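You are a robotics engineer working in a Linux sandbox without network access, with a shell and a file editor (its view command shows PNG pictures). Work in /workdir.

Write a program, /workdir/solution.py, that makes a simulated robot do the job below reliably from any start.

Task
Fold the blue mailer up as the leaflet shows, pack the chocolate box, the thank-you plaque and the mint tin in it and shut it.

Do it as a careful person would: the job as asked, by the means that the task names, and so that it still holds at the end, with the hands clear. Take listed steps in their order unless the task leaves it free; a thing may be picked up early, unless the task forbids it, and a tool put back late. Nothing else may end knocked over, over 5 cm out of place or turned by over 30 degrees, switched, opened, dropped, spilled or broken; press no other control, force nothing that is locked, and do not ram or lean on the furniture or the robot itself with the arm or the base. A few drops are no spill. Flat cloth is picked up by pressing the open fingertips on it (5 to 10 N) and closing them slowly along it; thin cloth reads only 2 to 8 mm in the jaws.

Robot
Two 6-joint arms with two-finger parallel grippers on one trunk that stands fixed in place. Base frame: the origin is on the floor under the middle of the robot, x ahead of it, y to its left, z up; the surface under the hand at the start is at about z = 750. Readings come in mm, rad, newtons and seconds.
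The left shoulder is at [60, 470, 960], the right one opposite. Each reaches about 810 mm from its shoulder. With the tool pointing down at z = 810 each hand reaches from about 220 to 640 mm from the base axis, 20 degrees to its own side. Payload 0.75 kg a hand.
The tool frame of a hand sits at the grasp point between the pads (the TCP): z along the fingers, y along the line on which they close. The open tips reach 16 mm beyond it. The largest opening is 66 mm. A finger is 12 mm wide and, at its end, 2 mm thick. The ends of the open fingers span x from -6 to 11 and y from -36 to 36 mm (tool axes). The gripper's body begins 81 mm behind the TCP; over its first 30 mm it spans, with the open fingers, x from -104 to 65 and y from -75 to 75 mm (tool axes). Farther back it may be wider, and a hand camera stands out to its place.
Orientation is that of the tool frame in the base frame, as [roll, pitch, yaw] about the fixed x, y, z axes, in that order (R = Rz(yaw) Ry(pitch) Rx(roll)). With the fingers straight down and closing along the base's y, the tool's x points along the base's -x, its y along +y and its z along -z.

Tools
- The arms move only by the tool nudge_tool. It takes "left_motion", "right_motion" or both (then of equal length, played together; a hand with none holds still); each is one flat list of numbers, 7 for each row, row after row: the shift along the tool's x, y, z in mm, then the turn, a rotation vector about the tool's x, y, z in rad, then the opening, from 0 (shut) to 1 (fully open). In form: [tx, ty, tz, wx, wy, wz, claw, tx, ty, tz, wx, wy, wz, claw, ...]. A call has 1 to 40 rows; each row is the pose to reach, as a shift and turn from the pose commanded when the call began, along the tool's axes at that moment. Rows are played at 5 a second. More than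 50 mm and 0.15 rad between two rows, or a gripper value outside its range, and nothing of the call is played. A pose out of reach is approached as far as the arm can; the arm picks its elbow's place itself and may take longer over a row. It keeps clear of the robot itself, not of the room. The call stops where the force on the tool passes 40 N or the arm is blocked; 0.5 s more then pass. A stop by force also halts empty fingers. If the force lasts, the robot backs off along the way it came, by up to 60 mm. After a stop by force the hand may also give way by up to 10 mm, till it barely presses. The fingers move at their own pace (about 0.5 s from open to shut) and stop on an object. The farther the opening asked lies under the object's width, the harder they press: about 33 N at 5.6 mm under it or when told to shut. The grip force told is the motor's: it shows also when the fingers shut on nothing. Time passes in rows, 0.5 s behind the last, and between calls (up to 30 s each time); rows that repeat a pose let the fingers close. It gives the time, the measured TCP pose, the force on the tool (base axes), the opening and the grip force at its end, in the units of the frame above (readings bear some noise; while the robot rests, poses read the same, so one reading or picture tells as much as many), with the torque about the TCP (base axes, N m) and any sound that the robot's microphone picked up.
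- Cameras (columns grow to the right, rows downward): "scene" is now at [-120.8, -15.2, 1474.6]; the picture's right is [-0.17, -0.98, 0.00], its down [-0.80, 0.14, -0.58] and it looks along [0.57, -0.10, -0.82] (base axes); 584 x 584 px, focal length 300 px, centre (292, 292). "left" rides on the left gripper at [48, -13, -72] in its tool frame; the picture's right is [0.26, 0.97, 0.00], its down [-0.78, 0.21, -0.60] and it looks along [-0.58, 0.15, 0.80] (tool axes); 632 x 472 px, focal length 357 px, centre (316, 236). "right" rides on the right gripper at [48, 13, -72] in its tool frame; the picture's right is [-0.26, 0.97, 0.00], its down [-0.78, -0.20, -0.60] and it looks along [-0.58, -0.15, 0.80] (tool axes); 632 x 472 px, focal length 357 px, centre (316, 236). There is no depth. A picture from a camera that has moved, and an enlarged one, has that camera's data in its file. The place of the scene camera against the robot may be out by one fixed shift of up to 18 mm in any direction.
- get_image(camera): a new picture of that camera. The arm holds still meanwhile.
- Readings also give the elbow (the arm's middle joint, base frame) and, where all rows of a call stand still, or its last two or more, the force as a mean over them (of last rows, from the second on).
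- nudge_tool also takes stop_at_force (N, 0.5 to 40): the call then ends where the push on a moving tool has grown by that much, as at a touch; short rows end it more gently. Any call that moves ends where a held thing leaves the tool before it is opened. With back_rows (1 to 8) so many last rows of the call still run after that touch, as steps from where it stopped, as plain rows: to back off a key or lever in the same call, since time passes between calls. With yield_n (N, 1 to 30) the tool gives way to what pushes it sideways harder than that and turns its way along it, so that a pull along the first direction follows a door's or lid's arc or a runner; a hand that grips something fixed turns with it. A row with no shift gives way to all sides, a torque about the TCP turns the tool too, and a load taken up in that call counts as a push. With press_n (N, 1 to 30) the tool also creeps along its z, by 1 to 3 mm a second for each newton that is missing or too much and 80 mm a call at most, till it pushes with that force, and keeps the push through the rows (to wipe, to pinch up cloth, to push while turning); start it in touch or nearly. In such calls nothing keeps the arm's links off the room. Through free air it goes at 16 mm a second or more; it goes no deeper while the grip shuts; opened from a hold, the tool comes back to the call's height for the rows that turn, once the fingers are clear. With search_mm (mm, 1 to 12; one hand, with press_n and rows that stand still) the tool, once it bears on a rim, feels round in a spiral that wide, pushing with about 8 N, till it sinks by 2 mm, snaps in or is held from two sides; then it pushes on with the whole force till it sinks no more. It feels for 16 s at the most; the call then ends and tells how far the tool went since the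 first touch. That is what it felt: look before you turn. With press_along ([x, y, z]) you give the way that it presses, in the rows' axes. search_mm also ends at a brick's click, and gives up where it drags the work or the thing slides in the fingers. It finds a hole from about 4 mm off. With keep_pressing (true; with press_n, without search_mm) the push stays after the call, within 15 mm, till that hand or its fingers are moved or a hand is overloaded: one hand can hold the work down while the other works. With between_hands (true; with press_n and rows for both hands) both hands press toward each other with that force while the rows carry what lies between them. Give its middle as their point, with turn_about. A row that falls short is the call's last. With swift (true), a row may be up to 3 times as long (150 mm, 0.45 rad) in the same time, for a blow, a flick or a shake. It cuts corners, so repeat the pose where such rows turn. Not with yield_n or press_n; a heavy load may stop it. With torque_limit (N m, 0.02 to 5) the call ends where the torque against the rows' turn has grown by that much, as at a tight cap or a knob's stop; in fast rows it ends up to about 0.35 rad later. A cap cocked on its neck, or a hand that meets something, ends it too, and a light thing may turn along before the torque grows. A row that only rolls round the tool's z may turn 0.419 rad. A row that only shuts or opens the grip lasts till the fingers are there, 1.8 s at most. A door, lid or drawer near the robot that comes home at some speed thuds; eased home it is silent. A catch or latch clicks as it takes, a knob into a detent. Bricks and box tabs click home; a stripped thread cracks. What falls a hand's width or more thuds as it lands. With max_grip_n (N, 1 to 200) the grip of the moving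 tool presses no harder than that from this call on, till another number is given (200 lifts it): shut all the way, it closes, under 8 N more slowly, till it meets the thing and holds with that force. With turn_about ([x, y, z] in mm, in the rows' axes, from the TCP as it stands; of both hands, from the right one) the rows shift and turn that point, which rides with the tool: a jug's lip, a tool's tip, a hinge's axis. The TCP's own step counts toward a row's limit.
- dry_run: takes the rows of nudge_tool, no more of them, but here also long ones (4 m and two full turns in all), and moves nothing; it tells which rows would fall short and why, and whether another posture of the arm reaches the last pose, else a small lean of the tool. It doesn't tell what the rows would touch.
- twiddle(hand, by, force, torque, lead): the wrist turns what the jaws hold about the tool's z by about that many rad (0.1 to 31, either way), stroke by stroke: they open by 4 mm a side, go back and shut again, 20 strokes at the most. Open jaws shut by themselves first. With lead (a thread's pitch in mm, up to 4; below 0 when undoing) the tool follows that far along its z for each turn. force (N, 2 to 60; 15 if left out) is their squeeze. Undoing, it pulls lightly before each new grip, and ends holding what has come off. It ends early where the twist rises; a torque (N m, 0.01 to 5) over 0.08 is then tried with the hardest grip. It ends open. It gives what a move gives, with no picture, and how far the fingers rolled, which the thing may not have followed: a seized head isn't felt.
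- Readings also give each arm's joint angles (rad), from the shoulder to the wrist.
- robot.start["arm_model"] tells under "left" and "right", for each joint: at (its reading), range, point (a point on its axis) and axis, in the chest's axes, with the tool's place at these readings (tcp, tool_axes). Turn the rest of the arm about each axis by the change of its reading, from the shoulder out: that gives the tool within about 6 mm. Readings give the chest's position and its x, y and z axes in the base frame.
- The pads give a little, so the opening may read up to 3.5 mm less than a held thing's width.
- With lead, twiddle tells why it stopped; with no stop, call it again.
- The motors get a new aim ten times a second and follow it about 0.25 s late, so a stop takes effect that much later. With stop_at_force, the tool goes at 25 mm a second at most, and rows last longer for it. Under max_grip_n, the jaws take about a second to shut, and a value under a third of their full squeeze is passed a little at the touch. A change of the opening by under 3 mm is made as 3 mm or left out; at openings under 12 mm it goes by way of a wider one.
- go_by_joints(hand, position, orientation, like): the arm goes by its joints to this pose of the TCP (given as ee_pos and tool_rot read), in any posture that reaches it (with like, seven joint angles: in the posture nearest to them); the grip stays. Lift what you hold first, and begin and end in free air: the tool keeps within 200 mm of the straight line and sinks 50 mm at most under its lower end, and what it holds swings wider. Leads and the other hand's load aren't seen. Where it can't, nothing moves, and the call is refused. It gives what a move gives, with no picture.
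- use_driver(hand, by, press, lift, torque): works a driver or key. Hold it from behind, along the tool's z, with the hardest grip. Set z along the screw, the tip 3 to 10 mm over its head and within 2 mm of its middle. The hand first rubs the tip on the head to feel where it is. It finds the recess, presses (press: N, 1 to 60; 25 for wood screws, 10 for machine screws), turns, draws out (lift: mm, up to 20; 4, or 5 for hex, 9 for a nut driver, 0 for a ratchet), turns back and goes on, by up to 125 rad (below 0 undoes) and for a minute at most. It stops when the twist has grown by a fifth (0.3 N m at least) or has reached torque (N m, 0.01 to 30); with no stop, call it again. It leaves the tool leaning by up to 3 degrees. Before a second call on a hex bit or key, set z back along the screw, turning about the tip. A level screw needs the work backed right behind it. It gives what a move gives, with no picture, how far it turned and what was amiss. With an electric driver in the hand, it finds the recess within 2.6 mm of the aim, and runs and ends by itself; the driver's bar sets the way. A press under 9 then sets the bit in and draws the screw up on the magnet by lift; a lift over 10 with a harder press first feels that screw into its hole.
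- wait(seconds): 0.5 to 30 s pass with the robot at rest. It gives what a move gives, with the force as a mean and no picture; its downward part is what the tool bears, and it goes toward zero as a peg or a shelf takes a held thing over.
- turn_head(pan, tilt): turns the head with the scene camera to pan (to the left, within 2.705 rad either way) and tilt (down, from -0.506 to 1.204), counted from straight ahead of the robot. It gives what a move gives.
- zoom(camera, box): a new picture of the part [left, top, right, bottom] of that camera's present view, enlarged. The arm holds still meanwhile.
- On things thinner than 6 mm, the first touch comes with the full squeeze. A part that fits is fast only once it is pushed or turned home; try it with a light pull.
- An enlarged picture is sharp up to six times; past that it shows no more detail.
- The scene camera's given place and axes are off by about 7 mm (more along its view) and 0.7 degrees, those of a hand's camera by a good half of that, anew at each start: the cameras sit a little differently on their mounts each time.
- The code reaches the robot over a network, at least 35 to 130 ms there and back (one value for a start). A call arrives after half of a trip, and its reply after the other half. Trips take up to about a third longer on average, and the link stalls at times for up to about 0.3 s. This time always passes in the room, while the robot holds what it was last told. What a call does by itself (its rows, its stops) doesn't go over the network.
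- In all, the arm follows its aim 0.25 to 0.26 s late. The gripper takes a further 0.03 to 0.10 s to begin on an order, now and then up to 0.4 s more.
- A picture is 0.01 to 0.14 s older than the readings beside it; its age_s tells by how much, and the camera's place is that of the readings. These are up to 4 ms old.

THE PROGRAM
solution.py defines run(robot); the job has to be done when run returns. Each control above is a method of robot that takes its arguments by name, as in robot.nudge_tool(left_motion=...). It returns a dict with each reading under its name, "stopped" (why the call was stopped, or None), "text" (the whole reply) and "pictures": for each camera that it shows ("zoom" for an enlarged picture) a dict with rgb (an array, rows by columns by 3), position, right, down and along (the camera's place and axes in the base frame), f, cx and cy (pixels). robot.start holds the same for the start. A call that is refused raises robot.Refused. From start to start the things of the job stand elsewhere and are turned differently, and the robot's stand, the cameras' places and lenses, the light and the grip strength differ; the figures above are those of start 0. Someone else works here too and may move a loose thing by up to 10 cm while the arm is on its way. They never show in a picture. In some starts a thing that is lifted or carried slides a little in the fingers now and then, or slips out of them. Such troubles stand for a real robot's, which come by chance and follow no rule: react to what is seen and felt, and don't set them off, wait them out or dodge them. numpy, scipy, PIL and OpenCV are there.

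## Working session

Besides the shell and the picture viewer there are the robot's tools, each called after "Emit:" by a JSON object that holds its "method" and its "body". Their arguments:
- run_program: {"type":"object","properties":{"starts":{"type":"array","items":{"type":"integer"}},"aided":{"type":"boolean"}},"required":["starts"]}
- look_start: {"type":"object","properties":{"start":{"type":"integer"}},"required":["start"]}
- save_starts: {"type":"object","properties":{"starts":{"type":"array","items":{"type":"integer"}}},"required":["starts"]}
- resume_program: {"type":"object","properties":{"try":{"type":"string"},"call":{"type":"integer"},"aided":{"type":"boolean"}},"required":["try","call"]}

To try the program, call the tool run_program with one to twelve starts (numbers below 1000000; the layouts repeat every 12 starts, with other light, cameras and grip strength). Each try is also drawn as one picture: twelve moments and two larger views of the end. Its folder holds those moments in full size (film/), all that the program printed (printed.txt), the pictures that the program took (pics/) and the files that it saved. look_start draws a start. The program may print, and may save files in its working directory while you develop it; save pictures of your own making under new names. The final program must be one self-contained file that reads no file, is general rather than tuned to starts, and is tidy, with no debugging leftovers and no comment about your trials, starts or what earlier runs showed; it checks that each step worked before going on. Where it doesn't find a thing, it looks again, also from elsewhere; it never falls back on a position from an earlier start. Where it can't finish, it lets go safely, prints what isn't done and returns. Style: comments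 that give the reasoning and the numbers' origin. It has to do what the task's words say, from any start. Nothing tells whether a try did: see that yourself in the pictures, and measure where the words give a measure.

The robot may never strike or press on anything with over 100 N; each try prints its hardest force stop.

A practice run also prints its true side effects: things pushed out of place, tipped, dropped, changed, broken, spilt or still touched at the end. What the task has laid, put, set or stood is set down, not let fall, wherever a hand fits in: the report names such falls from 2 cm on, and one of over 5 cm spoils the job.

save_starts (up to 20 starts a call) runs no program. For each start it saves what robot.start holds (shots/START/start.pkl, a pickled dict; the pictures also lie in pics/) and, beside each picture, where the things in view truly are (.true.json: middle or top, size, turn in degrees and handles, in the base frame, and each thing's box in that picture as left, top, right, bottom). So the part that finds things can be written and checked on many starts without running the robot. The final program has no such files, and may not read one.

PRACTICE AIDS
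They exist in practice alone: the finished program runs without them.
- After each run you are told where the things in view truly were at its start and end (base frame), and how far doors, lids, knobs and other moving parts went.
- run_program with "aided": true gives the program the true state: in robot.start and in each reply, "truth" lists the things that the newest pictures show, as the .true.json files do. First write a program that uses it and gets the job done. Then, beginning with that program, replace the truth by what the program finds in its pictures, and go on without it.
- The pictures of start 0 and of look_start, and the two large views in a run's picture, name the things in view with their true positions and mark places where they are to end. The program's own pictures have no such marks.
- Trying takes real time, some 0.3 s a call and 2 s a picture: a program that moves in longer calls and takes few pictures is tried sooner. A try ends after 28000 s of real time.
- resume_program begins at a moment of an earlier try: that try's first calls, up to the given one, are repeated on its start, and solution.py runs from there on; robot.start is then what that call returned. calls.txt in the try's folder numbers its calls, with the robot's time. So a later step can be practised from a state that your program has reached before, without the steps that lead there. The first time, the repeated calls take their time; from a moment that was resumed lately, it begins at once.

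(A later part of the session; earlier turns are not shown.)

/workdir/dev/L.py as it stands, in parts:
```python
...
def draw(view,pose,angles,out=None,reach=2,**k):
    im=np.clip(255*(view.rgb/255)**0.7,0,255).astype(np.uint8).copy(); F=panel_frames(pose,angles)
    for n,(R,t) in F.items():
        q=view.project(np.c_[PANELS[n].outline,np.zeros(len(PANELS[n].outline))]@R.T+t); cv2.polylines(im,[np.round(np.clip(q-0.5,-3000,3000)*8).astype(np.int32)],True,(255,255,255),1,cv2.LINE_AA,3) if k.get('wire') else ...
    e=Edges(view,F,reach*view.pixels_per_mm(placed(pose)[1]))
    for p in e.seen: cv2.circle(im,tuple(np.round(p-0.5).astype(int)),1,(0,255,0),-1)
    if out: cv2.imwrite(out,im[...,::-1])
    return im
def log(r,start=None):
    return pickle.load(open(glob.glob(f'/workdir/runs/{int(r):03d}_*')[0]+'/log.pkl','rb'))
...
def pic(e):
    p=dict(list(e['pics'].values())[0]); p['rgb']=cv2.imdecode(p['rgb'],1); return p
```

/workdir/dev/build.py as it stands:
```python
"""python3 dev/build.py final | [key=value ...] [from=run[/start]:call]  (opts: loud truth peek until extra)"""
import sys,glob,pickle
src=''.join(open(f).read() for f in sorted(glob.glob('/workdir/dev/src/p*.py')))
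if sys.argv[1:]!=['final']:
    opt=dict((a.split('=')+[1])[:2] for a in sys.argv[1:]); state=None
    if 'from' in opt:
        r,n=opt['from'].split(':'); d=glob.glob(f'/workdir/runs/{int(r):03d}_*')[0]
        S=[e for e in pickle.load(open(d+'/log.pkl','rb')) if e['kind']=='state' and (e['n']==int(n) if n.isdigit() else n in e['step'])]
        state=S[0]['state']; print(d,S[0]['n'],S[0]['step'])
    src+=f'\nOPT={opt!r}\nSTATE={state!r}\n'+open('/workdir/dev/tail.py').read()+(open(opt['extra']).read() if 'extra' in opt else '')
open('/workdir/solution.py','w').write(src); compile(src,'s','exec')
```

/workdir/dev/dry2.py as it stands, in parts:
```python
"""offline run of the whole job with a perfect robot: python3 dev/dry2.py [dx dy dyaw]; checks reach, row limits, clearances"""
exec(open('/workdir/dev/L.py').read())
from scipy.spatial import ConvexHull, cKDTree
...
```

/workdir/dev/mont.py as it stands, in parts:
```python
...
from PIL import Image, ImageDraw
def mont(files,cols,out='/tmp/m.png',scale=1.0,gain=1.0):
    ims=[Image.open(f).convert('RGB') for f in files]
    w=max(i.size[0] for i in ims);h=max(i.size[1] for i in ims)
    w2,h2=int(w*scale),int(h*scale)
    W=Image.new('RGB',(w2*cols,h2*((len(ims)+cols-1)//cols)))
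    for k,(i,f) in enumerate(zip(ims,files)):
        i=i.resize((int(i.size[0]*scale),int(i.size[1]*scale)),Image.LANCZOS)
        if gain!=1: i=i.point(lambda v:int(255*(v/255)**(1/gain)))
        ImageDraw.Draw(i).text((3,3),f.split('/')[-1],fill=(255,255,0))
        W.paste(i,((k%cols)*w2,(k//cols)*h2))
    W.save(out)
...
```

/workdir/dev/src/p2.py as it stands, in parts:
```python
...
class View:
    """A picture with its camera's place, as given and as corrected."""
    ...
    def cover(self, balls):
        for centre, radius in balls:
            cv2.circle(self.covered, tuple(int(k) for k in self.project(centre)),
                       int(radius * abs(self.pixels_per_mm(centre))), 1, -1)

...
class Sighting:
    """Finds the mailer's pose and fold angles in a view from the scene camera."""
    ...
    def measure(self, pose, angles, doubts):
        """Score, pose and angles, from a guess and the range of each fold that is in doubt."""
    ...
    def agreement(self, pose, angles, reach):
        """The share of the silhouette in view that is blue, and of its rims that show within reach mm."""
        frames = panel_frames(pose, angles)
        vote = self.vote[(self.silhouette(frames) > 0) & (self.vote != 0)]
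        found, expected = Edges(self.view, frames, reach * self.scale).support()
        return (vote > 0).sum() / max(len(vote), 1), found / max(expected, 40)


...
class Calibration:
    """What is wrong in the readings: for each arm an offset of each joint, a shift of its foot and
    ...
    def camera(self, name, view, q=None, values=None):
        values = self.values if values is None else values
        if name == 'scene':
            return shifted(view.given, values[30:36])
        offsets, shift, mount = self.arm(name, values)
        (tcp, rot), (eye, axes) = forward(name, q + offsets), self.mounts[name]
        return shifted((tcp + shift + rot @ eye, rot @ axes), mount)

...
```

```bash
cd /workdir && cat dev/src/p2.py
```

```text
# ---------------------------------------------------------------------------------- pictures

class View:
    """A picture with its camera's place, as given and as corrected."""

    def __init__(self, picture):
        self.f, self.centre = picture['f'], np.array([picture['cx'], picture['cy']])
        self.given = np.array(picture['position']), np.c_[picture['right'], picture['down'], picture['along']]
        self.eye, self.axes = self.given
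        self.covered = np.zeros(picture['rgb'].shape[:2], np.uint8)
        self.rgb = cv2.GaussianBlur(picture['rgb'].astype(np.float32), (0, 0), 0.7)
        red, blue = self.rgb[..., 0], self.rgb[..., 2]
        self.chroma = blue - red
        # In light or shade the card's (b - r) / (b + r) is over 0.3; table and robot stay under 0.1.
        self.blue = np.clip((self.chroma / (blue + red + 12) - 0.1) / 0.2, 0, 1)

    def project(self, points, camera=None):
        eye, axes = camera or (self.eye, self.axes)
        local = (points - eye) @ axes
        return self.centre + self.f * local[..., :2] / np.maximum(local[..., 2:], 1)

    def on_level(self, pixels, z):
        rays = np.c_[(pixels - self.centre) / self.f, np.ones(len(pixels))] @ self.axes.T
        return self.eye + rays * (z - self.eye[2]) / rays[:, 2:]

    def pixels_per_mm(self, point):
        return self.f / ((point - self.eye) @ self.axes[:, 2])

    @staticmethod
    def sample(image, pixels, outside=0.0):
        return ndimage.map_coordinates(image, [pixels[..., 1] - 0.5, pixels[..., 0] - 0.5], order=1, cval=outside)

    def cover(self, balls):
        for centre, radius in balls:
            cv2.circle(self.covered, tuple(int(k) for k in self.project(centre)),
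                       int(radius * abs(self.pixels_per_mm(centre))), 1, -1)

    def unseen(self, points):
        """Which points lie behind the deck or behind an arm."""
        rays = points - self.eye
        hidden = (points + rays * (DECK_Z - points[..., 2:]) / rays[..., 2:])[..., 0] < DECK_X + 6
        hidden &= (points[..., 2] < DECK_Z) & (self.eye[2] > DECK_Z)
        return hidden | (self.sample(self.covered, self.project(points)) > 0)


def shifted(camera, change):
    """A camera moved by change[:3] and turned by change[3:] degrees, both along its own axes."""
    eye, axes = camera
    return eye + axes @ change[:3], axes @ rotmat(np.radians(change[3:]))


class Edges:
    """Where the rims of the panels should show in a view, and where the blue really ends near them.

    A rim shows against the table, or, where it is cut, by the brown flutes of its cut face.
    """

    def __init__(self, view, frames, reach, names=PANELS, against_table=False):
        parts = []
        for name in names:
            (rot, origin), panel = frames[name], PANELS[name]
            lift = MID * np.sign((view.eye - origin) @ rot[:, 2])
            local, count = panel.rim + [0, 0, lift], len(panel.rim)
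            parts.append((np.full(count, name, object), local, local @ rot.T + origin, panel.outward @ rot.T,
                          np.tile(rot[:, 2], (count, 1)), panel.cut))
        owner, local, points, outward, normal, cut = map(np.concatenate, zip(*parts))
        rays = unit(points - view.eye)
        squareness = np.abs((rays * normal).sum(1))
        cut_face = -(rays * outward).sum(1) * CARD
        hidden, backed = view.unseen(points), np.zeros(len(points), bool)
        for name, frame in frames.items():
            depth, gap = self._pierce(view.eye, points, name, frame)
            hidden |= (owner != name) & (gap < 1.5) & (depth < 0.998)
            backed |= (owner != name) & (self._pierce(view.eye, points + 3 * outward, name, frame)[1] < 0.5)
        pixels = view.project(points)
        margin = np.minimum(pixels, np.array(view.blue.shape[::-1]) - pixels).min(1)
        use = ~hidden & (squareness > 0.15) & (margin > 6) & ((points - view.eye) @ view.axes[:, 2] > 20)
        use &= ~backed if against_table else ~backed | (cut & (cut_face > 1.2))
        pixels, points, outward = pixels[use], points[use], outward[use]
        along = unit(view.project(points + np.cross(outward, normal[use])) - pixels)
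        across = along[:, ::-1] * [1, -1]
        across *= np.sign(((view.project(points + outward) - pixels) * across).sum(1))[:, None]
        offset, found = self._search(view, pixels, across, reach, against_table)
        self.expected = owner[use]
        self.owner, self.local, self.points = self.expected[found], local[use][found], points[found]
        self.seen, self.across = (pixels + across * offset[:, None])[found], across[found]
        self.offset, self.view = offset[found], view

    @staticmethod
    def _pierce(eye, points, name, frame):
        """Where the rays to the points meet a panel: as a share of their length, and how far they miss it."""
        rot, origin = frame
        start, rays = (eye - origin) @ rot, (points - eye) @ rot
        steep = np.where(np.abs(rays[:, 2]) < 1e-6, 1e-6, rays[:, 2])
        depth = -start[2] / steep
        slant = np.minimum(MID * np.hypot(rays[:, 0], rays[:, 1]) / np.abs(steep), 30)
        return depth, PANELS[name].outside(start + rays * depth[:, None]) - slant

    @staticmethod
    def _search(view, pixels, across, reach, against_table):
        """The steepest fall of the blue within reach pixels of each point, to a part of a pixel."""
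        steps = np.arange(-reach - 5, reach + 5.01, 0.5)
        lines = pixels[:, None] + across[:, None] * steps[None, :, None]
        blue, chroma = view.sample(view.blue, lines), view.sample(view.chroma, lines)

        def ahead(values, shift):
            return values[:, 10 + shift:len(steps) - 10 + shift]

        good = ahead(blue, -5) - np.minimum(ahead(blue, 3), ahead(blue, 6)) > 0.5
        if against_table:     # the table is redder than the card; the black fingers are not
            red = view.sample(view.rgb[..., 0], lines)
            good &= ahead(red, 10) > np.maximum(1.3 * ahead(red, -5), 30)
        fall = (ahead(chroma, -1) - ahead(chroma, 1)) / (np.abs(ahead(chroma, -5)) + 10)
        merit = np.where(good, fall, 0) * (1 - 0.4 * np.abs(steps[10:-10]) / reach)
        rows, best = np.arange(len(pixels)), merit.argmax(1)
        window = np.clip(best[:, None] + np.arange(-3, 4), 0, fall.shape[1] - 1)
        weight = np.maximum((ahead(chroma, -1) - ahead(chroma, 1))[rows[:, None], window], 1e-3)**2
        return (steps[10:-10][window] * weight).sum(1) / weight.sum(1), merit[rows, best] > 0.08

    def misfit(self, frames=None, camera=None):
        """Pixels by which the found edges miss the rims, for other folds or another camera."""
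        points = self.points
        if frames:
            points = points.copy()
            for name in set(self.owner):
                mine = self.owner == name
                points[mine] = self.local[mine] @ frames[name][0].T + frames[name][1]
        return ((self.view.project(points, camera) - self.seen) * self.across).sum(1)

    def support(self, names=PANELS):
        """How many rim points of these panels were found, and how many should have been."""
        return tuple(sum(name in names for name in owners) for owners in (self.owner, self.expected))


def robust_fit(misfit, spread, scale, start=None):
    """Least squares in which errors well over scale count for little.

    spread is how far each unknown is expected to lie from 0.
    """
    spread = np.array(spread, float)
    x = np.zeros(len(spread)) if start is None else start
    for _ in range(8):
        errors = misfit(x) / scale
        slopes = np.array([(misfit(x + step) / scale - errors) * 1e3 for step in np.diag(spread * 1e-3)])
        weighted = slopes / (1 + errors**2)
        step = np.linalg.solve(weighted @ slopes.T + np.eye(len(x)), -weighted @ errors - x / spread)
        x = x + step * spread
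        if np.abs(step).max() < 0.002:
            break
    return x


class Sighting:
    """Finds the mailer's pose and fold angles in a view from the scene camera."""

    def __init__(self, view, near):
        self.view, self.scale = view, view.pixels_per_mm(placed(near)[1])
        # Each cell of about 1.5 mm votes for card or against it; what is hidden abstains.
        self.cell = max(1, round(1.5 * self.scale))
        rows, columns = (np.arange(n // self.cell) for n in view.blue.shape)
        pixels = (grid(rows, columns)[:, ::-1] + 0.5) * self.cell
        vote = np.where(view.unseen(view.on_level(pixels, TABLE)), 0, view.sample(view.blue, pixels) - 0.5)
        self.vote = (vote.reshape(len(rows), -1) * (self.cell / self.scale)**2).astype(np.float32)

    def silhouette(self, frames):
        mask = np.zeros(self.vote.shape, np.uint8)
        for name, (rot, origin) in frames.items():
            corners = self.view.project(PANELS[name].outline @ rot.T[:2] + origin) / self.cell - 0.5
            cv2.fillConvexPoly(mask, np.round(16 * corners).astype(np.int32), 1, shift=4)
        return mask

    def score(self, pose, angles, names=PANELS):
        """High where the silhouette covers the blue and no more, and the named panels' rims lie on edges."""
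        frames, reach = panel_frames(pose, angles), 2.5 * self.scale
        edges = Edges(self.view, frames, reach, names)
        return ((self.vote * self.silhouette(frames)).sum() / 15
                + (1.5 - 0.5 * np.abs(edges.offset) / reach).sum() - 0.5 * len(edges.expected))

    def search(self, pose, angles, span, turn):
        """The pose within span mm and turn degrees at which the silhouette fits best."""
        for span, turn in ((span, turn), (span / 4, turn / 4)):
            margin = int(span * self.scale / self.cell) + 1
            vote, best = np.pad(self.vote, margin), []
            for yaw in pose[2] + np.linspace(-turn, turn, 13):
                mask = self.silhouette(panel_frames((*pose[:2], yaw), angles)).astype(np.float32)
                _, score, _, corner = cv2.minMaxLoc(cv2.matchTemplate(vote, mask, cv2.TM_CCORR))
                best.append((score, corner, yaw))
            _, corner, yaw = max(best)
            pixel = self.view.project(placed(pose)[1]) + (np.array(corner) - margin) * self.cell
            pose = np.r_[self.view.on_level(pixel[None], TABLE)[0, :2], yaw]
        return pose

    def scan(self, pose, angles, name, low, high):
        """The best angle for one fold."""
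        def best(candidates):
            return max(candidates, key=lambda angle: self.score(pose, {**angles, name: angle}, carried(name)))

        return best(best(np.arange(low, high + 0.1, 3)) + np.array([0, -1, 1, -2, 2]))

    def fit(self, pose, angles, free, reaches=(8, 4, 2.5)):
        """Refines the pose and the free fold angles on the edges within reaches (mm) of the rims."""
        def changed(x):
            return pose + x[:3], {**angles, **{name: angles[name] + d for name, d in zip(free, x[3:])}}

        for reach in reaches:
            edges = Edges(self.view, panel_frames(pose, angles), reach * self.scale)
            pose, angles = changed(robust_fit(lambda x: edges.misfit(panel_frames(*changed(x))),
                                              [20, 20, 10] + [2] * len(free), reach * self.scale / 3))
        return pose, angles

    def measure(self, pose, angles, doubts):
        """Score, pose and angles, from a guess and the range of each fold that is in doubt."""
        angles = dict(angles)
        for span, turn in ((160, 48), (12, 4)):
            pose = self.search(pose, angles, span, turn)
            pose, _ = self.fit(pose, angles, [], (8, 4))
            for name, (low, high) in doubts.items():
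                angles[name] = self.scan(pose, angles, name, low, high)
        pose, angles = self.fit(pose, angles, [name for name in angles if abs(angles[name]) > 5 or name in doubts])
        return self.score(pose, angles), pose, angles

    def agreement(self, pose, angles, reach):
        """The share of the silhouette in view that is blue, and of its rims that show within reach mm."""
        frames = panel_frames(pose, angles)
        vote = self.vote[(self.silhouette(frames) > 0) & (self.vote != 0)]
        found, expected = Edges(self.view, frames, reach * self.scale).support()
        return (vote > 0).sum() / max(len(vote), 1), found / max(expected, 40)


def carried(name):
    """A panel and those that hang on it."""
    return [name] + [below for child, panel in PANELS.items() if panel.parent == name for below in carried(child)]


def table_colour(view):
    """The grey table's colour, which carries the light's and the camera's cast."""
    spots = grid(np.arange(240, 560, 10), np.arange(-480, 480, 10), [TABLE])
    pixels = view.project(spots[~view.unseen(spots)])
    colours = np.stack([view.sample(view.rgb[..., k], pixels) for k in range(3)], 1)
    return np.median(colours[(colours[:, 0] > 0.7 * colours[:, 2]) & (colours.sum(1) > 150)], axis=0)


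def thing_outline(view, name, grey):
    """The convex outline, in pixels, of the largest patch of a thing's colour over the table, or None."""
    logs = np.log(view.rgb / grey + 0.01)
    tint = np.stack([logs[..., 0] - logs[..., 1], logs[..., 1] - logs[..., 2]], -1)
    mask = np.linalg.norm(tint - TINTS[name], axis=-1) < 0.45 * np.linalg.norm(TINTS[name])
    # Thin fringes and the flutes' brown go; the gaps that the lettering leaves are closed.
    size = int(5 * view.pixels_per_mm(np.array([400, 0, TABLE]))) | 1
    mask = cv2.morphologyEx((mask & (view.rgb.max(2) > 15)).astype(np.uint8), cv2.MORPH_CLOSE, np.ones((3, 3)))
    mask = cv2.morphologyEx(mask, cv2.MORPH_OPEN, cv2.getStructuringElement(cv2.MORPH_ELLIPSE, (size, size)))
    best = None
    for contour in cv2.findContours(mask, cv2.RETR_EXTERNAL, cv2.CHAIN_APPROX_NONE)[0]:
        spot = view.on_level(contour[:, 0].mean(0, keepdims=True), TABLE + 15)[0]
        area = cv2.contourArea(contour) / view.pixels_per_mm(spot)**2
        if 150 < spot[0] < 750 and abs(spot[1]) < 620 and 400 < area < 12000 and (best is None or area > best[0]):
            best = area, cv2.convexHull(contour)[:, 0] + 0.5


def fit_thing(view, name, outline, floor=0):
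    """The pose of a thing that lies flat at height floor, and by how many mm its outline misses."""
    size = np.array(THINGS[name], float)
    corners = grid([-0.5, 0.5], [-0.5, 0.5], [0, 1]) * size + [0, 0, floor]
    ways = np.array([rz(a)[:2, 0] for a in range(0, 360, 5)])
    extent = (outline @ ways.T).max(0)
    middle = view.on_level(outline.mean(0, keepdims=True), TABLE + floor + size[2] / 2)[0]
    scale = view.pixels_per_mm(middle)

    def misfit(pose):
        rot, origin = placed(pose)
        errors = ((view.project(corners @ rot.T + origin) @ ways.T).max(0) - extent) / scale
        return errors - np.clip(errors.mean(), 0, 1 + 1.5 / scale)     # blur takes a little off all round

    guesses = [np.r_[middle[:2], yaw] for yaw in range(0, 180, 30)]
    pose = min((guess + robust_fit(lambda x: misfit(guess + x), [50, 50, 50], 6) for guess in guesses),
               key=lambda pose: misfit(pose).std())
    return pose, np.sqrt(np.mean(misfit(pose)**2))


# ---------------------------------------------------------------------------------- calibration

class Calibration:
    """What is wrong in the readings: for each arm an offset of each joint, a shift of its foot and
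    a shift and turn of its camera; for the scene camera a shift and turn."""

    # Expected sizes, from the task's figures: degrees for joints and turns, mm for shifts.
    ARM_SPREAD = [2, 1.5, 1.5, 5, 2, 3] + [6] * 3 + [4] * 3 + [0.5] * 3
    SPREAD = np.array(ARM_SPREAD * 2 + [12] * 3 + [1] * 3, float)

    def __init__(self):
        self.values = np.zeros(len(self.SPREAD))
        self.shots = []     # (camera, view, read joint angles, number of the blank's pose)
        self.poses = []     # where the blank lay
        self.mounts = {}    # each hand camera's given place and axes in its tool frame

    def arm(self, hand, values=None):
        part = (self.values if values is None else values)[15 * HANDS.index(hand):]
        return np.radians(part[:6]), part[6:9], part[9:15]

    def camera(self, name, view, q=None, values=None):
        values = self.values if values is None else values
        if name == 'scene':
            return shifted(view.given, values[30:36])
        offsets, shift, mount = self.arm(name, values)
        (tcp, rot), (eye, axes) = forward(name, q + offsets), self.mounts[name]
        return shifted((tcp + shift + rot @ eye, rot @ axes), mount)

    def blank_at(self, pose):
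        """The pictures that follow show the flat blank near this pose."""
        self.poses.append(np.array(pose, float))

    def add(self, name, view, q=None):
        """Takes in a picture of the flat blank, with its camera set roughly right."""
        if name != 'scene':
            tcp, rot = forward(name, q)
            self.mounts.setdefault(name, ((view.given[0] - tcp) @ rot, rot.T @ view.given[1]))
        view.eye, view.axes = self.camera(name, view, q)
        frames = panel_frames(self.poses[-1], {})
        if name != 'scene':
            self._aim(view, frames)
        for reach in (24, 12, 6, 3) if name != 'scene' else (8, 4):
            edges = Edges(view, frames, reach, against_table=True)
            camera = view.eye, view.axes
            change = robust_fit(lambda x: edges.misfit(camera=shifted(camera, x)), [10] * 3 + [3] * 3, reach / 4)
            view.eye, view.axes = shifted(camera, change)
        self.shots.append((name, view, q, len(self.poses) - 1))

    @staticmethod
    def _aim(view, frames):
        """Turns a hand camera till blue lies inside the blank's outline and table outside it."""
        inside = np.concatenate([(PANELS[n].rim - 10 * PANELS[n].outward) @ r.T + o for n, (r, o) in frames.items()])
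        outside = np.concatenate([(PANELS[n].rim + 14 * PANELS[n].outward) @ r.T + o for n, (r, o) in frames.items()])
        clear = np.min([PANELS[n].outside((outside - o) @ r) for n, (r, o) in frames.items()], axis=0) > 8
        vote = np.where((view.blue < 0.5) & (view.rgb.max(2) < 45), 0, view.blue - 0.5)     # fingers abstain
        vote = cv2.GaussianBlur(vote.astype(np.float32), (0, 0), 5)

        def score(turn):
            camera = shifted((view.eye, view.axes), np.r_[0, 0, 0, turn])
            return (view.sample(vote, view.project(inside[clear], camera)).sum()
                    - view.sample(vote, view.project(outside[clear], camera)).sum())

        turns = grid(np.arange(-12, 12.1, 2), np.arange(-12, 12.1, 2), np.arange(-10, 10.1, 2.5))
        view.eye, view.axes = shifted((view.eye, view.axes), np.r_[0, 0, 0, max(turns, key=score)])

    def _fingertips(self, hand, reach):
        """Ties a hand camera to its open fingertips: gives their misfit as a function of the unknowns."""
        views = [view for name, view, _, _ in self.shots if name == hand]
        # The fingers stand still in all of a hand's pictures, dark against whatever passes behind them.
        image, view = np.percentile([view.rgb[..., 2] for view in views], 70, axis=0), views[0]
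        camera = shifted(self.mounts[hand], self.arm(hand)[2])
        points, across = [], []
        for side in (1, -1):
            lines = [np.linspace(a, b, 14) * [1, side, 1] for a, b in FINGER_EDGES]
            middle = view.project(np.concatenate(lines), camera).mean(0)
            for line in lines:
                first, last = view.project(line[[0, -1]], camera)
                normal = unit(last - first)[::-1] * [1, -1]
                points.extend(line)
                across.extend([normal * np.sign(normal @ (first - middle))] * len(line))
        points, across = np.array(points), np.array(across)
        steps, pixels = np.arange(-reach, reach + 0.1, 0.2), view.project(points, camera)
        lines = pixels[:, None] + across[:, None] * steps[None, :, None]
        rise = view.sample(image, lines + across[:, None]) - view.sample(image, lines - across[:, None])
        seen = pixels + across * steps[rise.argmax(1), None]
        return lambda x: ((view.project(points, shifted(self.mounts[hand], self.arm(hand, x)[2])) - seen)
                          * across).sum(1)

    def solve(self):
        """Fits all unknowns to all pictures; gives each camera's share of rim found within 2 pixels."""
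        size = len(self.SPREAD)
        for reach, scale in ((3, 20), (12, 4), (5, 1.2), (3, 0.8)):
            found = [Edges(view, panel_frames(self.poses[k], {}), reach, against_table=True)
                     for _, view, _, k in self.shots]
            tips = [self._fingertips(hand, reach + 2) for hand in self.mounts if scale < 10]

            def misfit(x):
                errors = [tip(x) for tip in tips]
                for (name, view, q, k), edges in zip(self.shots, found):
                    # Moving the blank looks the same as moving the camera the other way.
                    eye, axes = self.camera(name, view, q, x[:size])
                    (rot, origin), (new_rot, new_origin) = placed(self.poses[k]), placed(
                        self.poses[k] + x[size + 3 * k:size + 3 * k + 3])
                    back = rot @ new_rot.T
                    errors.append(edges.misfit(camera=(origin + back @ (eye - new_origin), back @ axes)))
                return np.concatenate(errors)

            spread = np.r_[self.SPREAD, [30, 30, 10] * len(self.poses)]
            x = robust_fit(misfit, spread, scale, np.r_[self.values, np.zeros(len(spread) - size)])
            self.values = x[:size]
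            self.poses = list(self.poses + x[size:].reshape(-1, 3))
            for name, view, q, _ in self.shots:
                view.eye, view.axes = self.camera(name, view, q)
        counts = defaultdict(int)
        for name, view, _, k in self.shots:
            counts[name] += np.array(Edges(view, panel_frames(self.poses[k], {}), 2, against_table=True).support())
        return {name: found / max(expected, 1) for name, (found, expected) in counts.items()}
```

```bash
cd /workdir && cat runs/060_start3/dev.txt; echo; cat runs/061_start3/dev.txt; cat dev/L.py; ls runs | tail -14; df -h /workdir | tail -1
```

```text
0 CALIBRATE t=0
7   at [326.8 -17.9 -32.6] err [14.1 -0.3  0.4] 3 looks
7   cal {'scene': 0.97} [0. 0. 0. 0. 0. 0.] [0. 0. 0. 0. 0. 0.] [ 1.  14.6  0.3]
8   at [313.8  -3.1 -32.7] err [ 0.1 -0.1  0. ] 
32   at [313.9  -3.1 -32.6] err [ 0.2 -0.1  0. ] 
56   at [313.8  -3.1 -32.6] err [ 0.1 -0.   0. ] 
56   cal {'scene': 0.97, 'left': 0.64, 'right': 0.68} [-1.7  0.5 -0.4  5.8  0.7  1. ] [-0.   0.2 -0.4 -0.9  2.1 -2.8] [-1.5  2.2  0.1]
56 MOVE THE CHOCOLATE BOX OUT OF THE WAY t=141
62   find mint tin [ 513. -334.  104.] err [-2.7  3.3 -0.2]
74 MOVE THE THANK-YOU PLAQUE OUT OF THE WAY t=169
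80   find mint tin [ 513. -334.  104.] err [-2.6  3.2 -0.1]
92 MOVE THE MINT TIN OUT OF THE WAY t=192
96   find thank-you plaque [ 323. -473.   91.] err [-0.8  3.2 -0.6]
98   find mint tin [ 513. -334.  104.] err [-2.6  3.1 -0.3]
101   find mint tin [ 513. -334.  104.] err [-2.8  3.1 -0.4]
110 LIFT THE RIGHT WING t=215
111   at [311.3 -15.5 -32.8] err [ 0.1 -0.   0. ] 
118   at [351.3 -24.5 -20.2] err [-0.4  0.5 -0.3] 2 looks
125   at [389.5  -8.7 -12.2] err [-0.6  0.7 -0.3] 2 looks
131   at [393.7  -9.  -11. ] err [-0.7  0.3 -0.1] 
136   TROUBLE the mailer does not follow the fingers [('lift_wing', 1205), ('bring_home', 1188)]
137   at [395.5 -10.5 -10.1] err [-0.7  0.3 -0.1] rw=0/0 
137 LIFT THE RIGHT WING t=275
138   at [395.6 -10.5 -10.1] err [-0.6  0.3 -0.1] 
144   at [394.2 -14.3  -9. ] err [-0.8  0.3 -0.1] 
150   at [394.8 -14.7  -8.7] err [-0.7  0.9  0.1] 
156   at [394.3 -16.3  -7.9] err [-0.5  0.5 -0.1] 
161   TROUBLE the mailer does not follow the fingers [('lift_wing', 1205), ('bring_home', 1188)]
162   at [395.6 -15.1  -7.5] err [-0.9  0.9  0.1] rw=0/0 
162 LIFT THE RIGHT WING t=324
163   at [395.7 -15.1  -7.5] err [-0.9  0.9  0.1] 
169   at [393.8 -18.   -6.6] err [-0.5  0.6  0.1] 
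175   at [394.6 -16.8  -6.3] err [-1.   0.8 -0.3] 
181   at [394.4 -17.6  -6. ] err [-0.7  0.7 -0.1] 
186   TROUBLE the mailer does not follow the fingers [('lift_wing', 1205), ('bring_home', 1188)]
187   at [396.1 -15.9  -5.9] err [-0.5  0.7 -0.1] rw=0/0 
187 LIFT THE RIGHT WING t=372
188   at [396.  -15.9  -5.9] err [-0.6  0.6 -0.1] 
194   at [394.2 -17.4  -5.4] err [-0.7  0.5 -0.3] 
200   at [392.9 -18.8  -4.9] err [-0.7  0.8  0. ] 
206   at [393.1 -18.3  -4.9] err [-0.8  0.3 -0.1] 
211   TROUBLE the mailer does not follow the fingers [('lift_wing', 1205), ('bring_home', 1188)]
212   at [393.3 -18.3  -4.8] err [-0.6  0.5 -0. ] rw=0/0 

110 LIFT THE RIGHT WING t=215
113   at [311.4 -15.5 -32.8] err [ 0.2 -0.   0. ] 3 looks
120   at [383.1 -10.6  -4.6] err [-0.4  1.1  0.1] 2 looks
126   at [389.6 -13.6  -2.3] err [-0.3  0.7 -0.2] 
137   at [391.1 -12.3  -1.6] err [-0.7  0.6  0.1] rw=21/20 
137 STAND UP THE BACK WALL t=277
149   at [392.4  -9.9  -0.7] err [-0.3  0.  -0.1] bw=88/90 lid=-29/-0 lbe=-43/-44 rbe=-45/-44 
149 STAND UP THE FRONT WALL t=313
162   at [396.  -11.1  -0.3] err [-0.5  0.2 -0.4] fw=90/1 lid=-27/-0 lfe=-27/-26 rfe=-25/-26 
162 STAND UP THE FRONT WALL t=360
175   at [397.5 -12.4   0.1] err [-0.3  0.2 -0.2] fw=80/1 lid=-27/-0 lfe=-26/-25 rfe=-25/-25 
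175 STAND UP THE FRONT WALL t=400
188   at [398.1 -13.8   0.1] err [-0.4  0.1 -0.1] fw=94/1 lid=-27/-0 lfe=-36/-36 rfe=-35/-36 
188 STAND UP THE FRONT WALL t=441
201   at [400.8 -15.5   1.4] err [-1.1  0.2  0. ] fw=95/1 lid=-27/-0 lfe=-40/-39 rfe=-38/-39 
import pickle,json,time,glob,sys,os
for f in sorted(glob.glob('/workdir/dev/src/p*.py')): exec(compile(open(f).read(),f,'exec'))
np.set_printoptions(suppress=True,linewidth=200)
def qread(r,h):
    return inverse(h,np.array(r[h+'_ee_pos']),Rotation.from_euler('xyz',r[h+'_tool_rot']).as_matrix(),np.delete(r[h+'_joint angles'],2)*JOINT_SIGN[h])
def draw(view,pose,angles,out=None,reach=2,**k):
    im=np.clip(255*(view.rgb/255)**0.7,0,255).astype(np.uint8).copy(); F=panel_frames(pose,angles)
    for n,(R,t) in F.items():
        q=view.project(np.c_[PANELS[n].outline,np.zeros(len(PANELS[n].outline))]@R.T+t); cv2.polylines(im,[np.round(np.clip(q-0.5,-3000,3000)*8).astype(np.int32)],True,(255,255,255),1,cv2.LINE_AA,3) if k.get('wire') else None
    e=Edges(view,F,reach*view.pixels_per_mm(placed(pose)[1]))
    for p in e.seen: cv2.circle(im,tuple(np.round(p-0.5).astype(int)),1,(0,255,0),-1)
    if out: cv2.imwrite(out,im[...,::-1])
    return im
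def log(r,start=None):
    return pickle.load(open(glob.glob(f'/workdir/runs/{int(r):03d}_*')[0]+'/log.pkl','rb'))
def tips(r,a,b):
    """wanted and read fingertip for calls a..b"""
    L=log(r); C=Calibration(); C.values=[e for e in L if e['kind']=='survey'][-1]['values']; last={}
    for e in L:
        if 'arms' in e and a<=e['n']<=b and e['kind'] in('nudge_tool','wait'):
            for h,(q,w,fing,F) in e['arms'].items():
                if h in last and np.allclose(last[h],q) and e['kind']!='wait': continue
                last[h]=q; off,sh,_=C.arm(h); A,o=e['frame']
                def T(q): P,R=forward(h,q+off); return (P+sh+R@(FINGERTIP+[0,fing*w/2,0])-o)@A,A.T@R
                (p,R),(p2,R2)=T(q),T(qread(e['r'],h))
                if p[2]<200: print(e['n'],h[0],p.round(),'miss',(p2-p).round(1),np.degrees(rotvec(R2@R.T)).round(1),'F',F.round(),'w',round(w),e['r'][h+'_width'])
def pic(e):
    p=dict(list(e['pics'].values())[0]); p['rgb']=cv2.imdecode(p['rgb'],1); return p
048_start2
049_start2
050_start2
051_start2
052_start2
053_start2
054_start2
055_start2
056_start2
057_start2
058_start2
059_start3
060_start3
061_start3
/dev/vda        252G  2.4G   79G   3% /
```

```bash
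cd /workdir && python3 dev/build.py from=60:110
```

```text
/workdir/runs/060_start3 110 lift the right wing
```

Emit:
{"method": "resume_program", "body": {"try": "060_start3", "call": 110, "aided": true}}

```text
start 3: the program ran to its end; ended at 1024 s after 410 calls; force stops 1, the hardest at 43 N; side effects: none; picture: runs/062_start3/film.png
truly, at the start (base frame, mm): blue mailer middle [313.0, -18.0, 751.0], turned -123.0 degrees; chocolate box middle [460.0, 370.0, 758.0], turned -89.0 degrees; blue mailer inside top [316.0, -20.0, 753.0], turned -123.0 degrees; thank-you plaque middle [322.0, -264.0, 758.0], turned -87.0 degrees; mint tin middle [516.0, -340.0, 758.0], turned -76.0 degrees; blue mailer left outer wall middle [387.0, 96.0, 751.0], turned to -0.0 degrees (shut 90.0, open 0.0); blue mailer left front ear middle [300.0, 133.0, 751.0], turned to -0.0 degrees (shut 90.0, open 0.0); blue mailer left wall top middle [409.0, 130.0, 751.0], turned to 0.0 degrees (shut 90.0, open 0.0); blue mailer left inner wall middle [431.0, 164.0, 751.0], turned to 0.0 degrees (shut 90.0, open 0.0); blue mailer front wall middle [234.0, 33.0, 751.0], turned to -0.0 degrees (shut 90.0, open 0.0); blue mailer left back ear middle [456.0, 33.0, 751.0], turned to 0.0 degrees (shut 90.0, open 0.0); blue mailer back wall middle [392.0, -69.0, 751.0], turned to -0.0 degrees (shut 90.0, open 0.0); blue mailer left lid wing middle [531.0, -23.0, 751.0], turned to 0.0 degrees (shut 90.0, open 0.0); blue mailer right back ear middle [325.0, -169.0, 751.0], turned to 0.0 degrees (shut 90.0, open 0.0); blue mailer lid middle [469.0, -119.0, 751.0], turned to -0.0 degrees (shut 90.0, open 0.0); blue mailer right outer wall middle [239.0, -132.0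, 751.0], turned to -0.0 degrees (shut 90.0, open 0.0)
truly, at the end (base frame, mm): blue mailer middle [399.0, -19.0, 751.0], turned -85.0 degrees; chocolate box middle [399.0, -3.0, 761.0], turned -85.0 degrees; blue mailer inside top [403.0, -19.0, 753.0], turned -85.0 degrees; thank-you plaque middle [399.0, -16.0, 778.0], turned -85.0 degrees; mint tin middle [400.0, -19.0, 794.0], turned -85.0 degrees; blue mailer right lid wing middle [428.0, -99.0, 878.0], turned to 99.1 degrees (shut 90.0, open 0.0); blue mailer right wall top middle [407.0, -114.0, 827.0], turned to 78.6 degrees (shut 90.0, open 0.0); blue mailer right front ear middle [375.0, -117.0, 788.0], turned to 89.5 degrees (shut 90.0, open 0.0); blue mailer left lid wing middle [413.0, 70.0, 878.0], turned to 89.0 degrees (shut 90.0, open 0.0); blue mailer right outer wall middle [407.0, -117.0, 789.0], turned to 89.7 degrees (shut 90.0, open 0.0); blue mailer right inner wall middle [407.0, -110.0, 791.0], turned to 100.8 degrees (shut 90.0, open 0.0); blue mailer left wall top middle [390.0, 76.0, 827.0], turned to 88.3 degrees (shut 90.0, open 0.0); blue mailer left front ear middle [358.0, 73.0, 788.0], turned to 89.5 degrees (shut 90.0, open 0.0); blue mailer left outer wall middle [390.0, 79.0, 789.0], turned to 89.6 degrees (shut 90.0, open 0.0); blue mailer left inner wall middle [391.0, 72.0, 790.0], turned to 91.1 degrees (shut 90.0, open 0.0); mailer leaflet middle [695.0, 345.0, 883.0], turned -79.0 degrees
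truly, parts that move: blue mailer left outer wall turns from 90 (shut) to 0 (open) degrees: -0 at the start, -0 to 90.6 on the way, 89.6 at the end; blue mailer left front ear turns from 90 (shut) to 0 (open) degrees: -0 at the start, -38.7 to 172 on the way, 89.5 at the end; blue mailer left wall top turns from 90 (shut) to 0 (open) degrees: 0 at the start, -0.7 to 90 on the way, 88.3 at the end; blue mailer left inner wall turns from 90 (shut) to 0 (open) degrees: 0 at the start, -2 to 109.9 on the way, 91.1 at the end; blue mailer front wall turns from 90 (shut) to 0 (open) degrees: -0 at the start, -0 to 149.8 on the way, 88.1 at the end; blue mailer left back ear turns from 90 (shut) to 0 (open) degrees: 0 at the start, -74 to 172 on the way, 89.5 at the end; blue mailer back wall turns from 90 (shut) to 0 (open) degrees: -0 at the start, -0.1 to 160 on the way, 91 at the end; blue mailer left lid wing turns from 90 (shut) to 0 (open) degrees: 0 at the start, -7.8 to 172 on the way, 89 at the end
stand up the back wall: stopped in row 16 (left hand): the force on the tool passed its limit at 43 N (the readings are from after the stop); the commanded pose is now the measured one
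lower the lid: the mailer cannot be made out
lower the lid: the mailer cannot be made out
lower the lid: the mailer cannot be made out
lower the lid: the mailer cannot be made out
lower the lid: the mailer cannot be made out
lower the lid: the mailer cannot be made out
lower the lid: the mailer cannot be made out
Not done: lower the lid, shut the lid.
```

```bash
cd /workdir && cat runs/062_start3/dev.txt
```

```text
110 LIFT THE RIGHT WING t=215
113   at [311.4 -15.5 -32.8] err [0.2 0.  0. ] 3 looks
122   at [383.3 -10.5  -5.2] err [-0.3  0.4 -0.2] 2 looks
130   at [386.5 -22.9   0.3] err [-0.7  0.7  0.1] 
141   at [387.7 -23.6   1.4] err [-0.6  0.5  0.1] rw=21/19 
141 STAND UP THE BACK WALL t=279
146     stopped in row 16 (left hand): the force on the tool passed its limit 
146   TROUBLE stopped in row 16 (left hand): the force on the tool passed its limit at 43 N (the reading [('fold_back_wall', 1253), ('go', 756)]
149   at [396.8 -16.8   3.1] err [ 5.9  0.8 -0.1] bw=-5/3 lid=5 lbe=-3 rbe=-2/0 
149 STAND UP THE BACK WALL t=299
161   at [392.4 -14.4   4.6] err [-0.2 -0.1 -0.4] bw=83/85 lid=-28 lbe=-36/-41 rbe=-43/-41 
161 STAND UP THE FRONT WALL t=336
174   at [396.5 -15.6   5.3] err [-0.3  0.  -0.1] fw=88 lid=-27 lfe=-19/-19 rfe=-18/-19 
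174 FOLD IN THE LEFT FRONT EAR t=383
175   at [396.4 -15.5   5.3] err [-0.4  0.2 -0.1] 
179   at [396.3 -15.3   5.3] err [-0.4  0.2  0. ] 
183   at [396.3 -15.6   5.3] err [-0.6  0.1 -0. ] 
193   at [396.1 -15.3   5.3] err [-0.8  0.3 -0. ] lid=-27/-30 lfe=100/93 
193 FOLD IN THE LEFT BACK EAR t=422
199   at [395.3 -14.7   5.9] err [-0.8 -0.1 -0.3] lid=-34 lbe=94/93 
199 FOLD IN THE RIGHT FRONT EAR t=437
201   at [395.5 -14.6   5.9] err [-0.7  0.  -0.3] 
207   at [395.5 -14.1   5.9] err [-0.7  0.6 -0.2] 
211   at [395.4 -14.3   5.9] err [-0.7  0.3 -0.3] 
221   at [395.4 -14.3   5.9] err [-0.7  0.4 -0.3] lid=-34/-37 rfe=94/93 
221 FOLD IN THE RIGHT BACK EAR t=482
227   at [395.1 -14.7   5.6] err [-0.9  0.5 -0.3] lid=-33 rbe=99/93 
227 RAISE THE RIGHT SIDE t=497
231   at [394.7 -13.9   5.6] err [-0.8  0.4 -0.5] 
247   at [395.7 -13.9   5.9] err [-0.8  0.5 -0.2] lid=-33 row=47/46 rwt=48/50 riw=16/22 
247 LOCK THE RIGHT SIDE t=542
249     stopped in row 4 (right hand): the held thing left the tool; the comma
261   at [394.8 -16.4   4.5] err [-1.1  0.9 -0.4] lid=-33/-36 row=89 rwt=94/79 riw=67/101 
261 RAISE THE LEFT SIDE t=580
263   at [394.9 -16.5   4.5] err [-0.9  1.3 -0.6] 
267   at [395.  -16.2   4.5] err [-1.   1.2 -0.5] 
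271   at [394.7 -16.3   4.5] err [-1.3  1.1 -0.6] 
285   at [397.3 -18.2   4.4] err [-0.4  0.2 -0.5] lid=-33 low=48/48 lwt=48/52 liw=2/2 
285 LOCK THE LEFT SIDE t=633
287     stopped in row 4 (left hand): the held thing left the tool; the comman
292     heard: click, click 
296   at [395.7 -17.2   5.2] err [-1.2 -0.5  0. ] lid=-33 low=89 lwt=96/89 liw=10/90 
296 FOLD IN THE TUCK FLAP t=665
305   at [396.  -17.4   5.3] err [-1.3 -0.7  0.1] lid=-29/-33 tf=61 
305 FOLD IN THE LEFT WING t=694
312   at [395.8 -16.8   5.4] err [-1.6 -0.2  0.1] lid=-32/-38 lw=101 
312 FOLD IN THE RIGHT WING t=712
314   at [396.  -16.7   5.3] err [-1.2 -0.1 -0.1] 
320   at [396.4 -16.2   5.4] err [-0.7  0.4  0.1] 
324   at [396.1 -15.5   5. ] err [-0.8  0.  -0.1] 
335   at [396.6 -14.1   5. ] err [-0.6  2.5 -0.2] lid=-30/-37 rw=99 
335 PACK THE CHOCOLATE BOX t=760
345   at [395.8 -15.6   5.1] err [-0.7  0.  -0.1] 
356   at [395.7 -15.7   5.1] err [-1.1 -0.2 -0.2] 
362 PACK THE THANK-YOU PLAQUE t=818
363   at [396.6 -16.2   5.1] err [-1.   0.4 -0.2] 
365   find thank-you plaque [ 323. -472.   91.] err [-1.   3.5 -0.2]
368   find thank-you plaque [ 323. -473.   90.] err [-0.7  3.2 -0.9]
374   at [396.4 -16.1   5.1] err [-1.2  0.5 -0.1] 
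380 PACK THE MINT TIN t=847
381   at [396.5 -16.2   5.1] err [-1.1  0.4 -0.2] 
383   find mint tin [ 511. -474.   90.] err [-2.8  5.2 -0.2]
386   find mint tin [ 511. -474.   90.] err [-2.9  5.  -0.2]
392   at [396.3 -16.2   5.1] err [-1.3  0.5 -0.1] 
398 LOWER THE LID t=878
399   at [396.4 -16.2   5.1] err [-1.1  0.5 -0.2] 
422 SURVEY FAILED
422   TROUBLE the mailer cannot be made out [('survey', 1623), ('survey', 926)]
422 LOWER THE LID t=919
438 SURVEY FAILED
438   TROUBLE the mailer cannot be made out [('lower_lid', 1531), ('bring_home', 1161)]
454 SURVEY FAILED
454   TROUBLE the mailer cannot be made out [('survey', 1623), ('survey', 926)]
454 LOWER THE LID t=953
470 SURVEY FAILED
470   TROUBLE the mailer cannot be made out [('lower_lid', 1531), ('bring_home', 1161)]
486 SURVEY FAILED
486   TROUBLE the mailer cannot be made out [('survey', 1623), ('survey', 926)]
486 LOWER THE LID t=985
502 SURVEY FAILED
502   TROUBLE the mailer cannot be made out [('lower_lid', 1531), ('bring_home', 1161)]
518 SURVEY FAILED
518   TROUBLE the mailer cannot be made out [('survey', 1623), ('survey', 926)]
```

View /workdir/runs/062_start3/film.png

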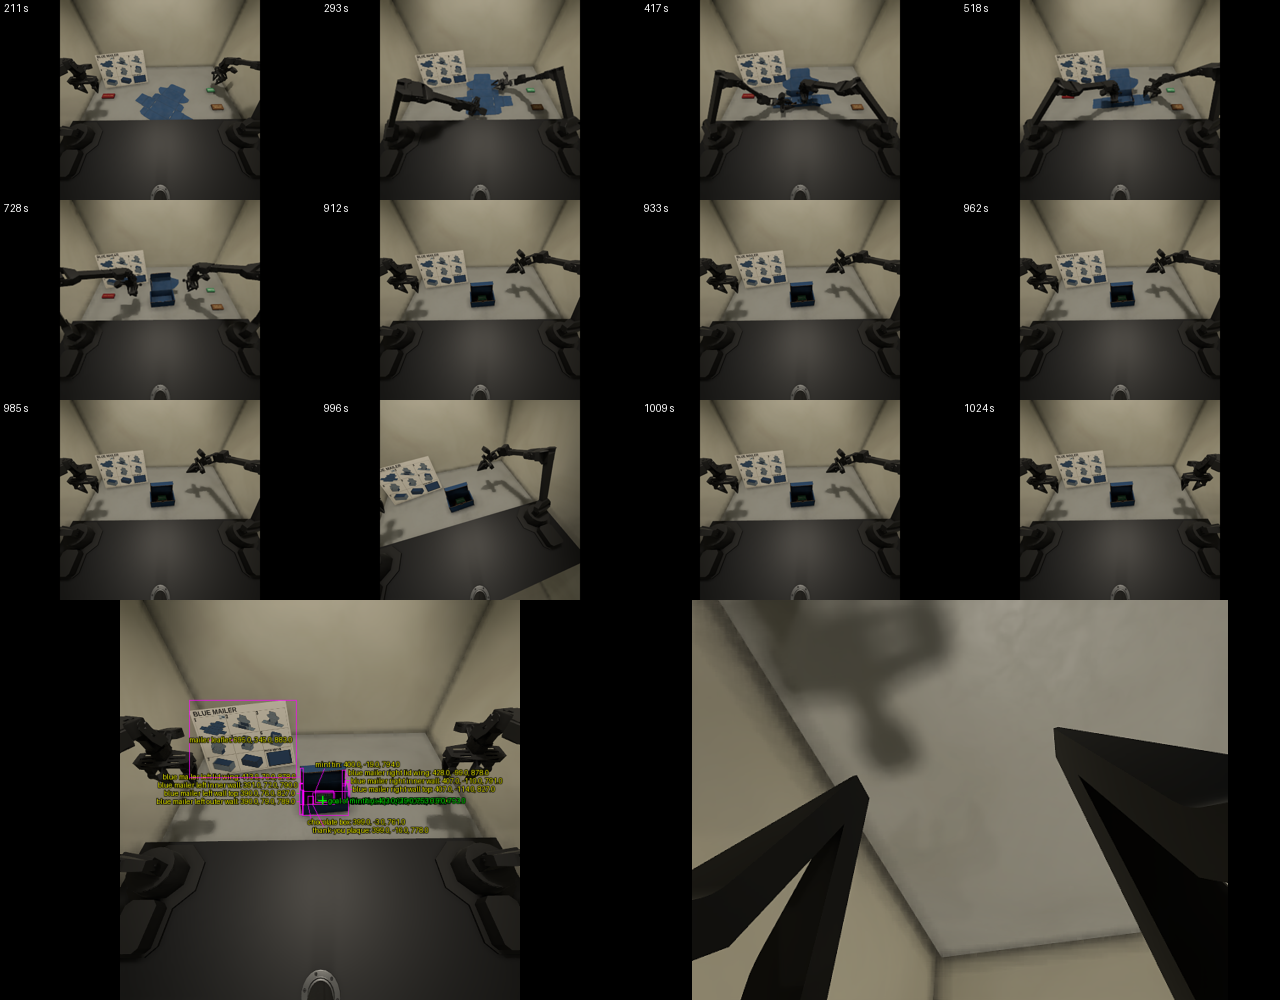

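```bash
cd /workdir && cat > /tmp/a.py <<'E'
exec(open('/workdir/dev/L.py').read())
L=log(62)
S=[e for e in L if e['kind']=='survey']
def sview(L,s,n=None):
    C=Calibration(); C.values=s['values']
    e=[e for e in L if e.get('pics') and e['n']==(n or s['n']) and e['kind']=='zoom'][0]
    v=View(pic(e)); v.eye,v.axes=C.camera('scene',v); v.cover(s['balls']); return v
print([(e['n'],e['kind']) for e in L if 398<=e['n']<=412])
s=[s for s in S if s['n']==422][0]
v=sview(L,s,407)
pose,ang=s['before']; print(s['ta'])
sg=Sighting(v,pose)
sc,p,a=sg.measure(pose,{**ang,'lid':-13},{'lid':(-45,10)})
print(p,{k:round(x) for k,x in a.items()},sg.agreement(p,a,2.5))
im=draw(v,p,a,None,wire=1)
b=(np.repeat(v.blue[...,None],3,2)*255).astype(np.uint8)
cv2.imwrite('/tmp/m.png',np.hstack([im[...,::-1],b]))
E
python3 /tmp/a.py
```

```text
[(398, 'nudge_tool'), (398, 'state'), (399, 'zoom'), (399, 'survey'), (400, 'nudge_tool'), (401, 'nudge_tool'), (402, 'nudge_tool'), (403, 'nudge_tool'), (404, 'wait'), (405, 'nudge_tool'), (406, 'nudge_tool'), (407, 'zoom'), (408, 'zoom'), (409, 'zoom'), (410, 'zoom'), (411, 'turn_head'), (412, 'get_image')]
{'right wing': 99.1, 'right inner wall': 100.8, 'right back ear': 89.5, 'right wall top': 78.6, 'left inner wall': 91.1, 'left front ear': 89.5, 'right outer wall': 89.7, 'left wall top': 88.3, 'left outer wall': 89.6, 'lid': 4.7, 'left back ear': 89.5, 'left wing': 89.0, 'front wall': 88.1, 'back wall': 91.0, 'right front ear': 89.5, 'tuck flap': 61.8}
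[396.21075182 -17.6102044    5.05681037] {'base': 0, 'front wall': 89, 'back wall': 88, 'lid': 10, 'tuck flap': 60, 'left back ear': 94, 'left front ear': 100, 'left wing': 101, 'left outer wall': 89, 'left wall top': 107, 'left inner wall': 16, 'right back ear': 99, 'right front ear': 91, 'right wing': 99, 'right outer wall': 90, 'right wall top': 95, 'right inner wall': 70} (np.float64(0.6427357689039932), 0.9800664451827242)
```

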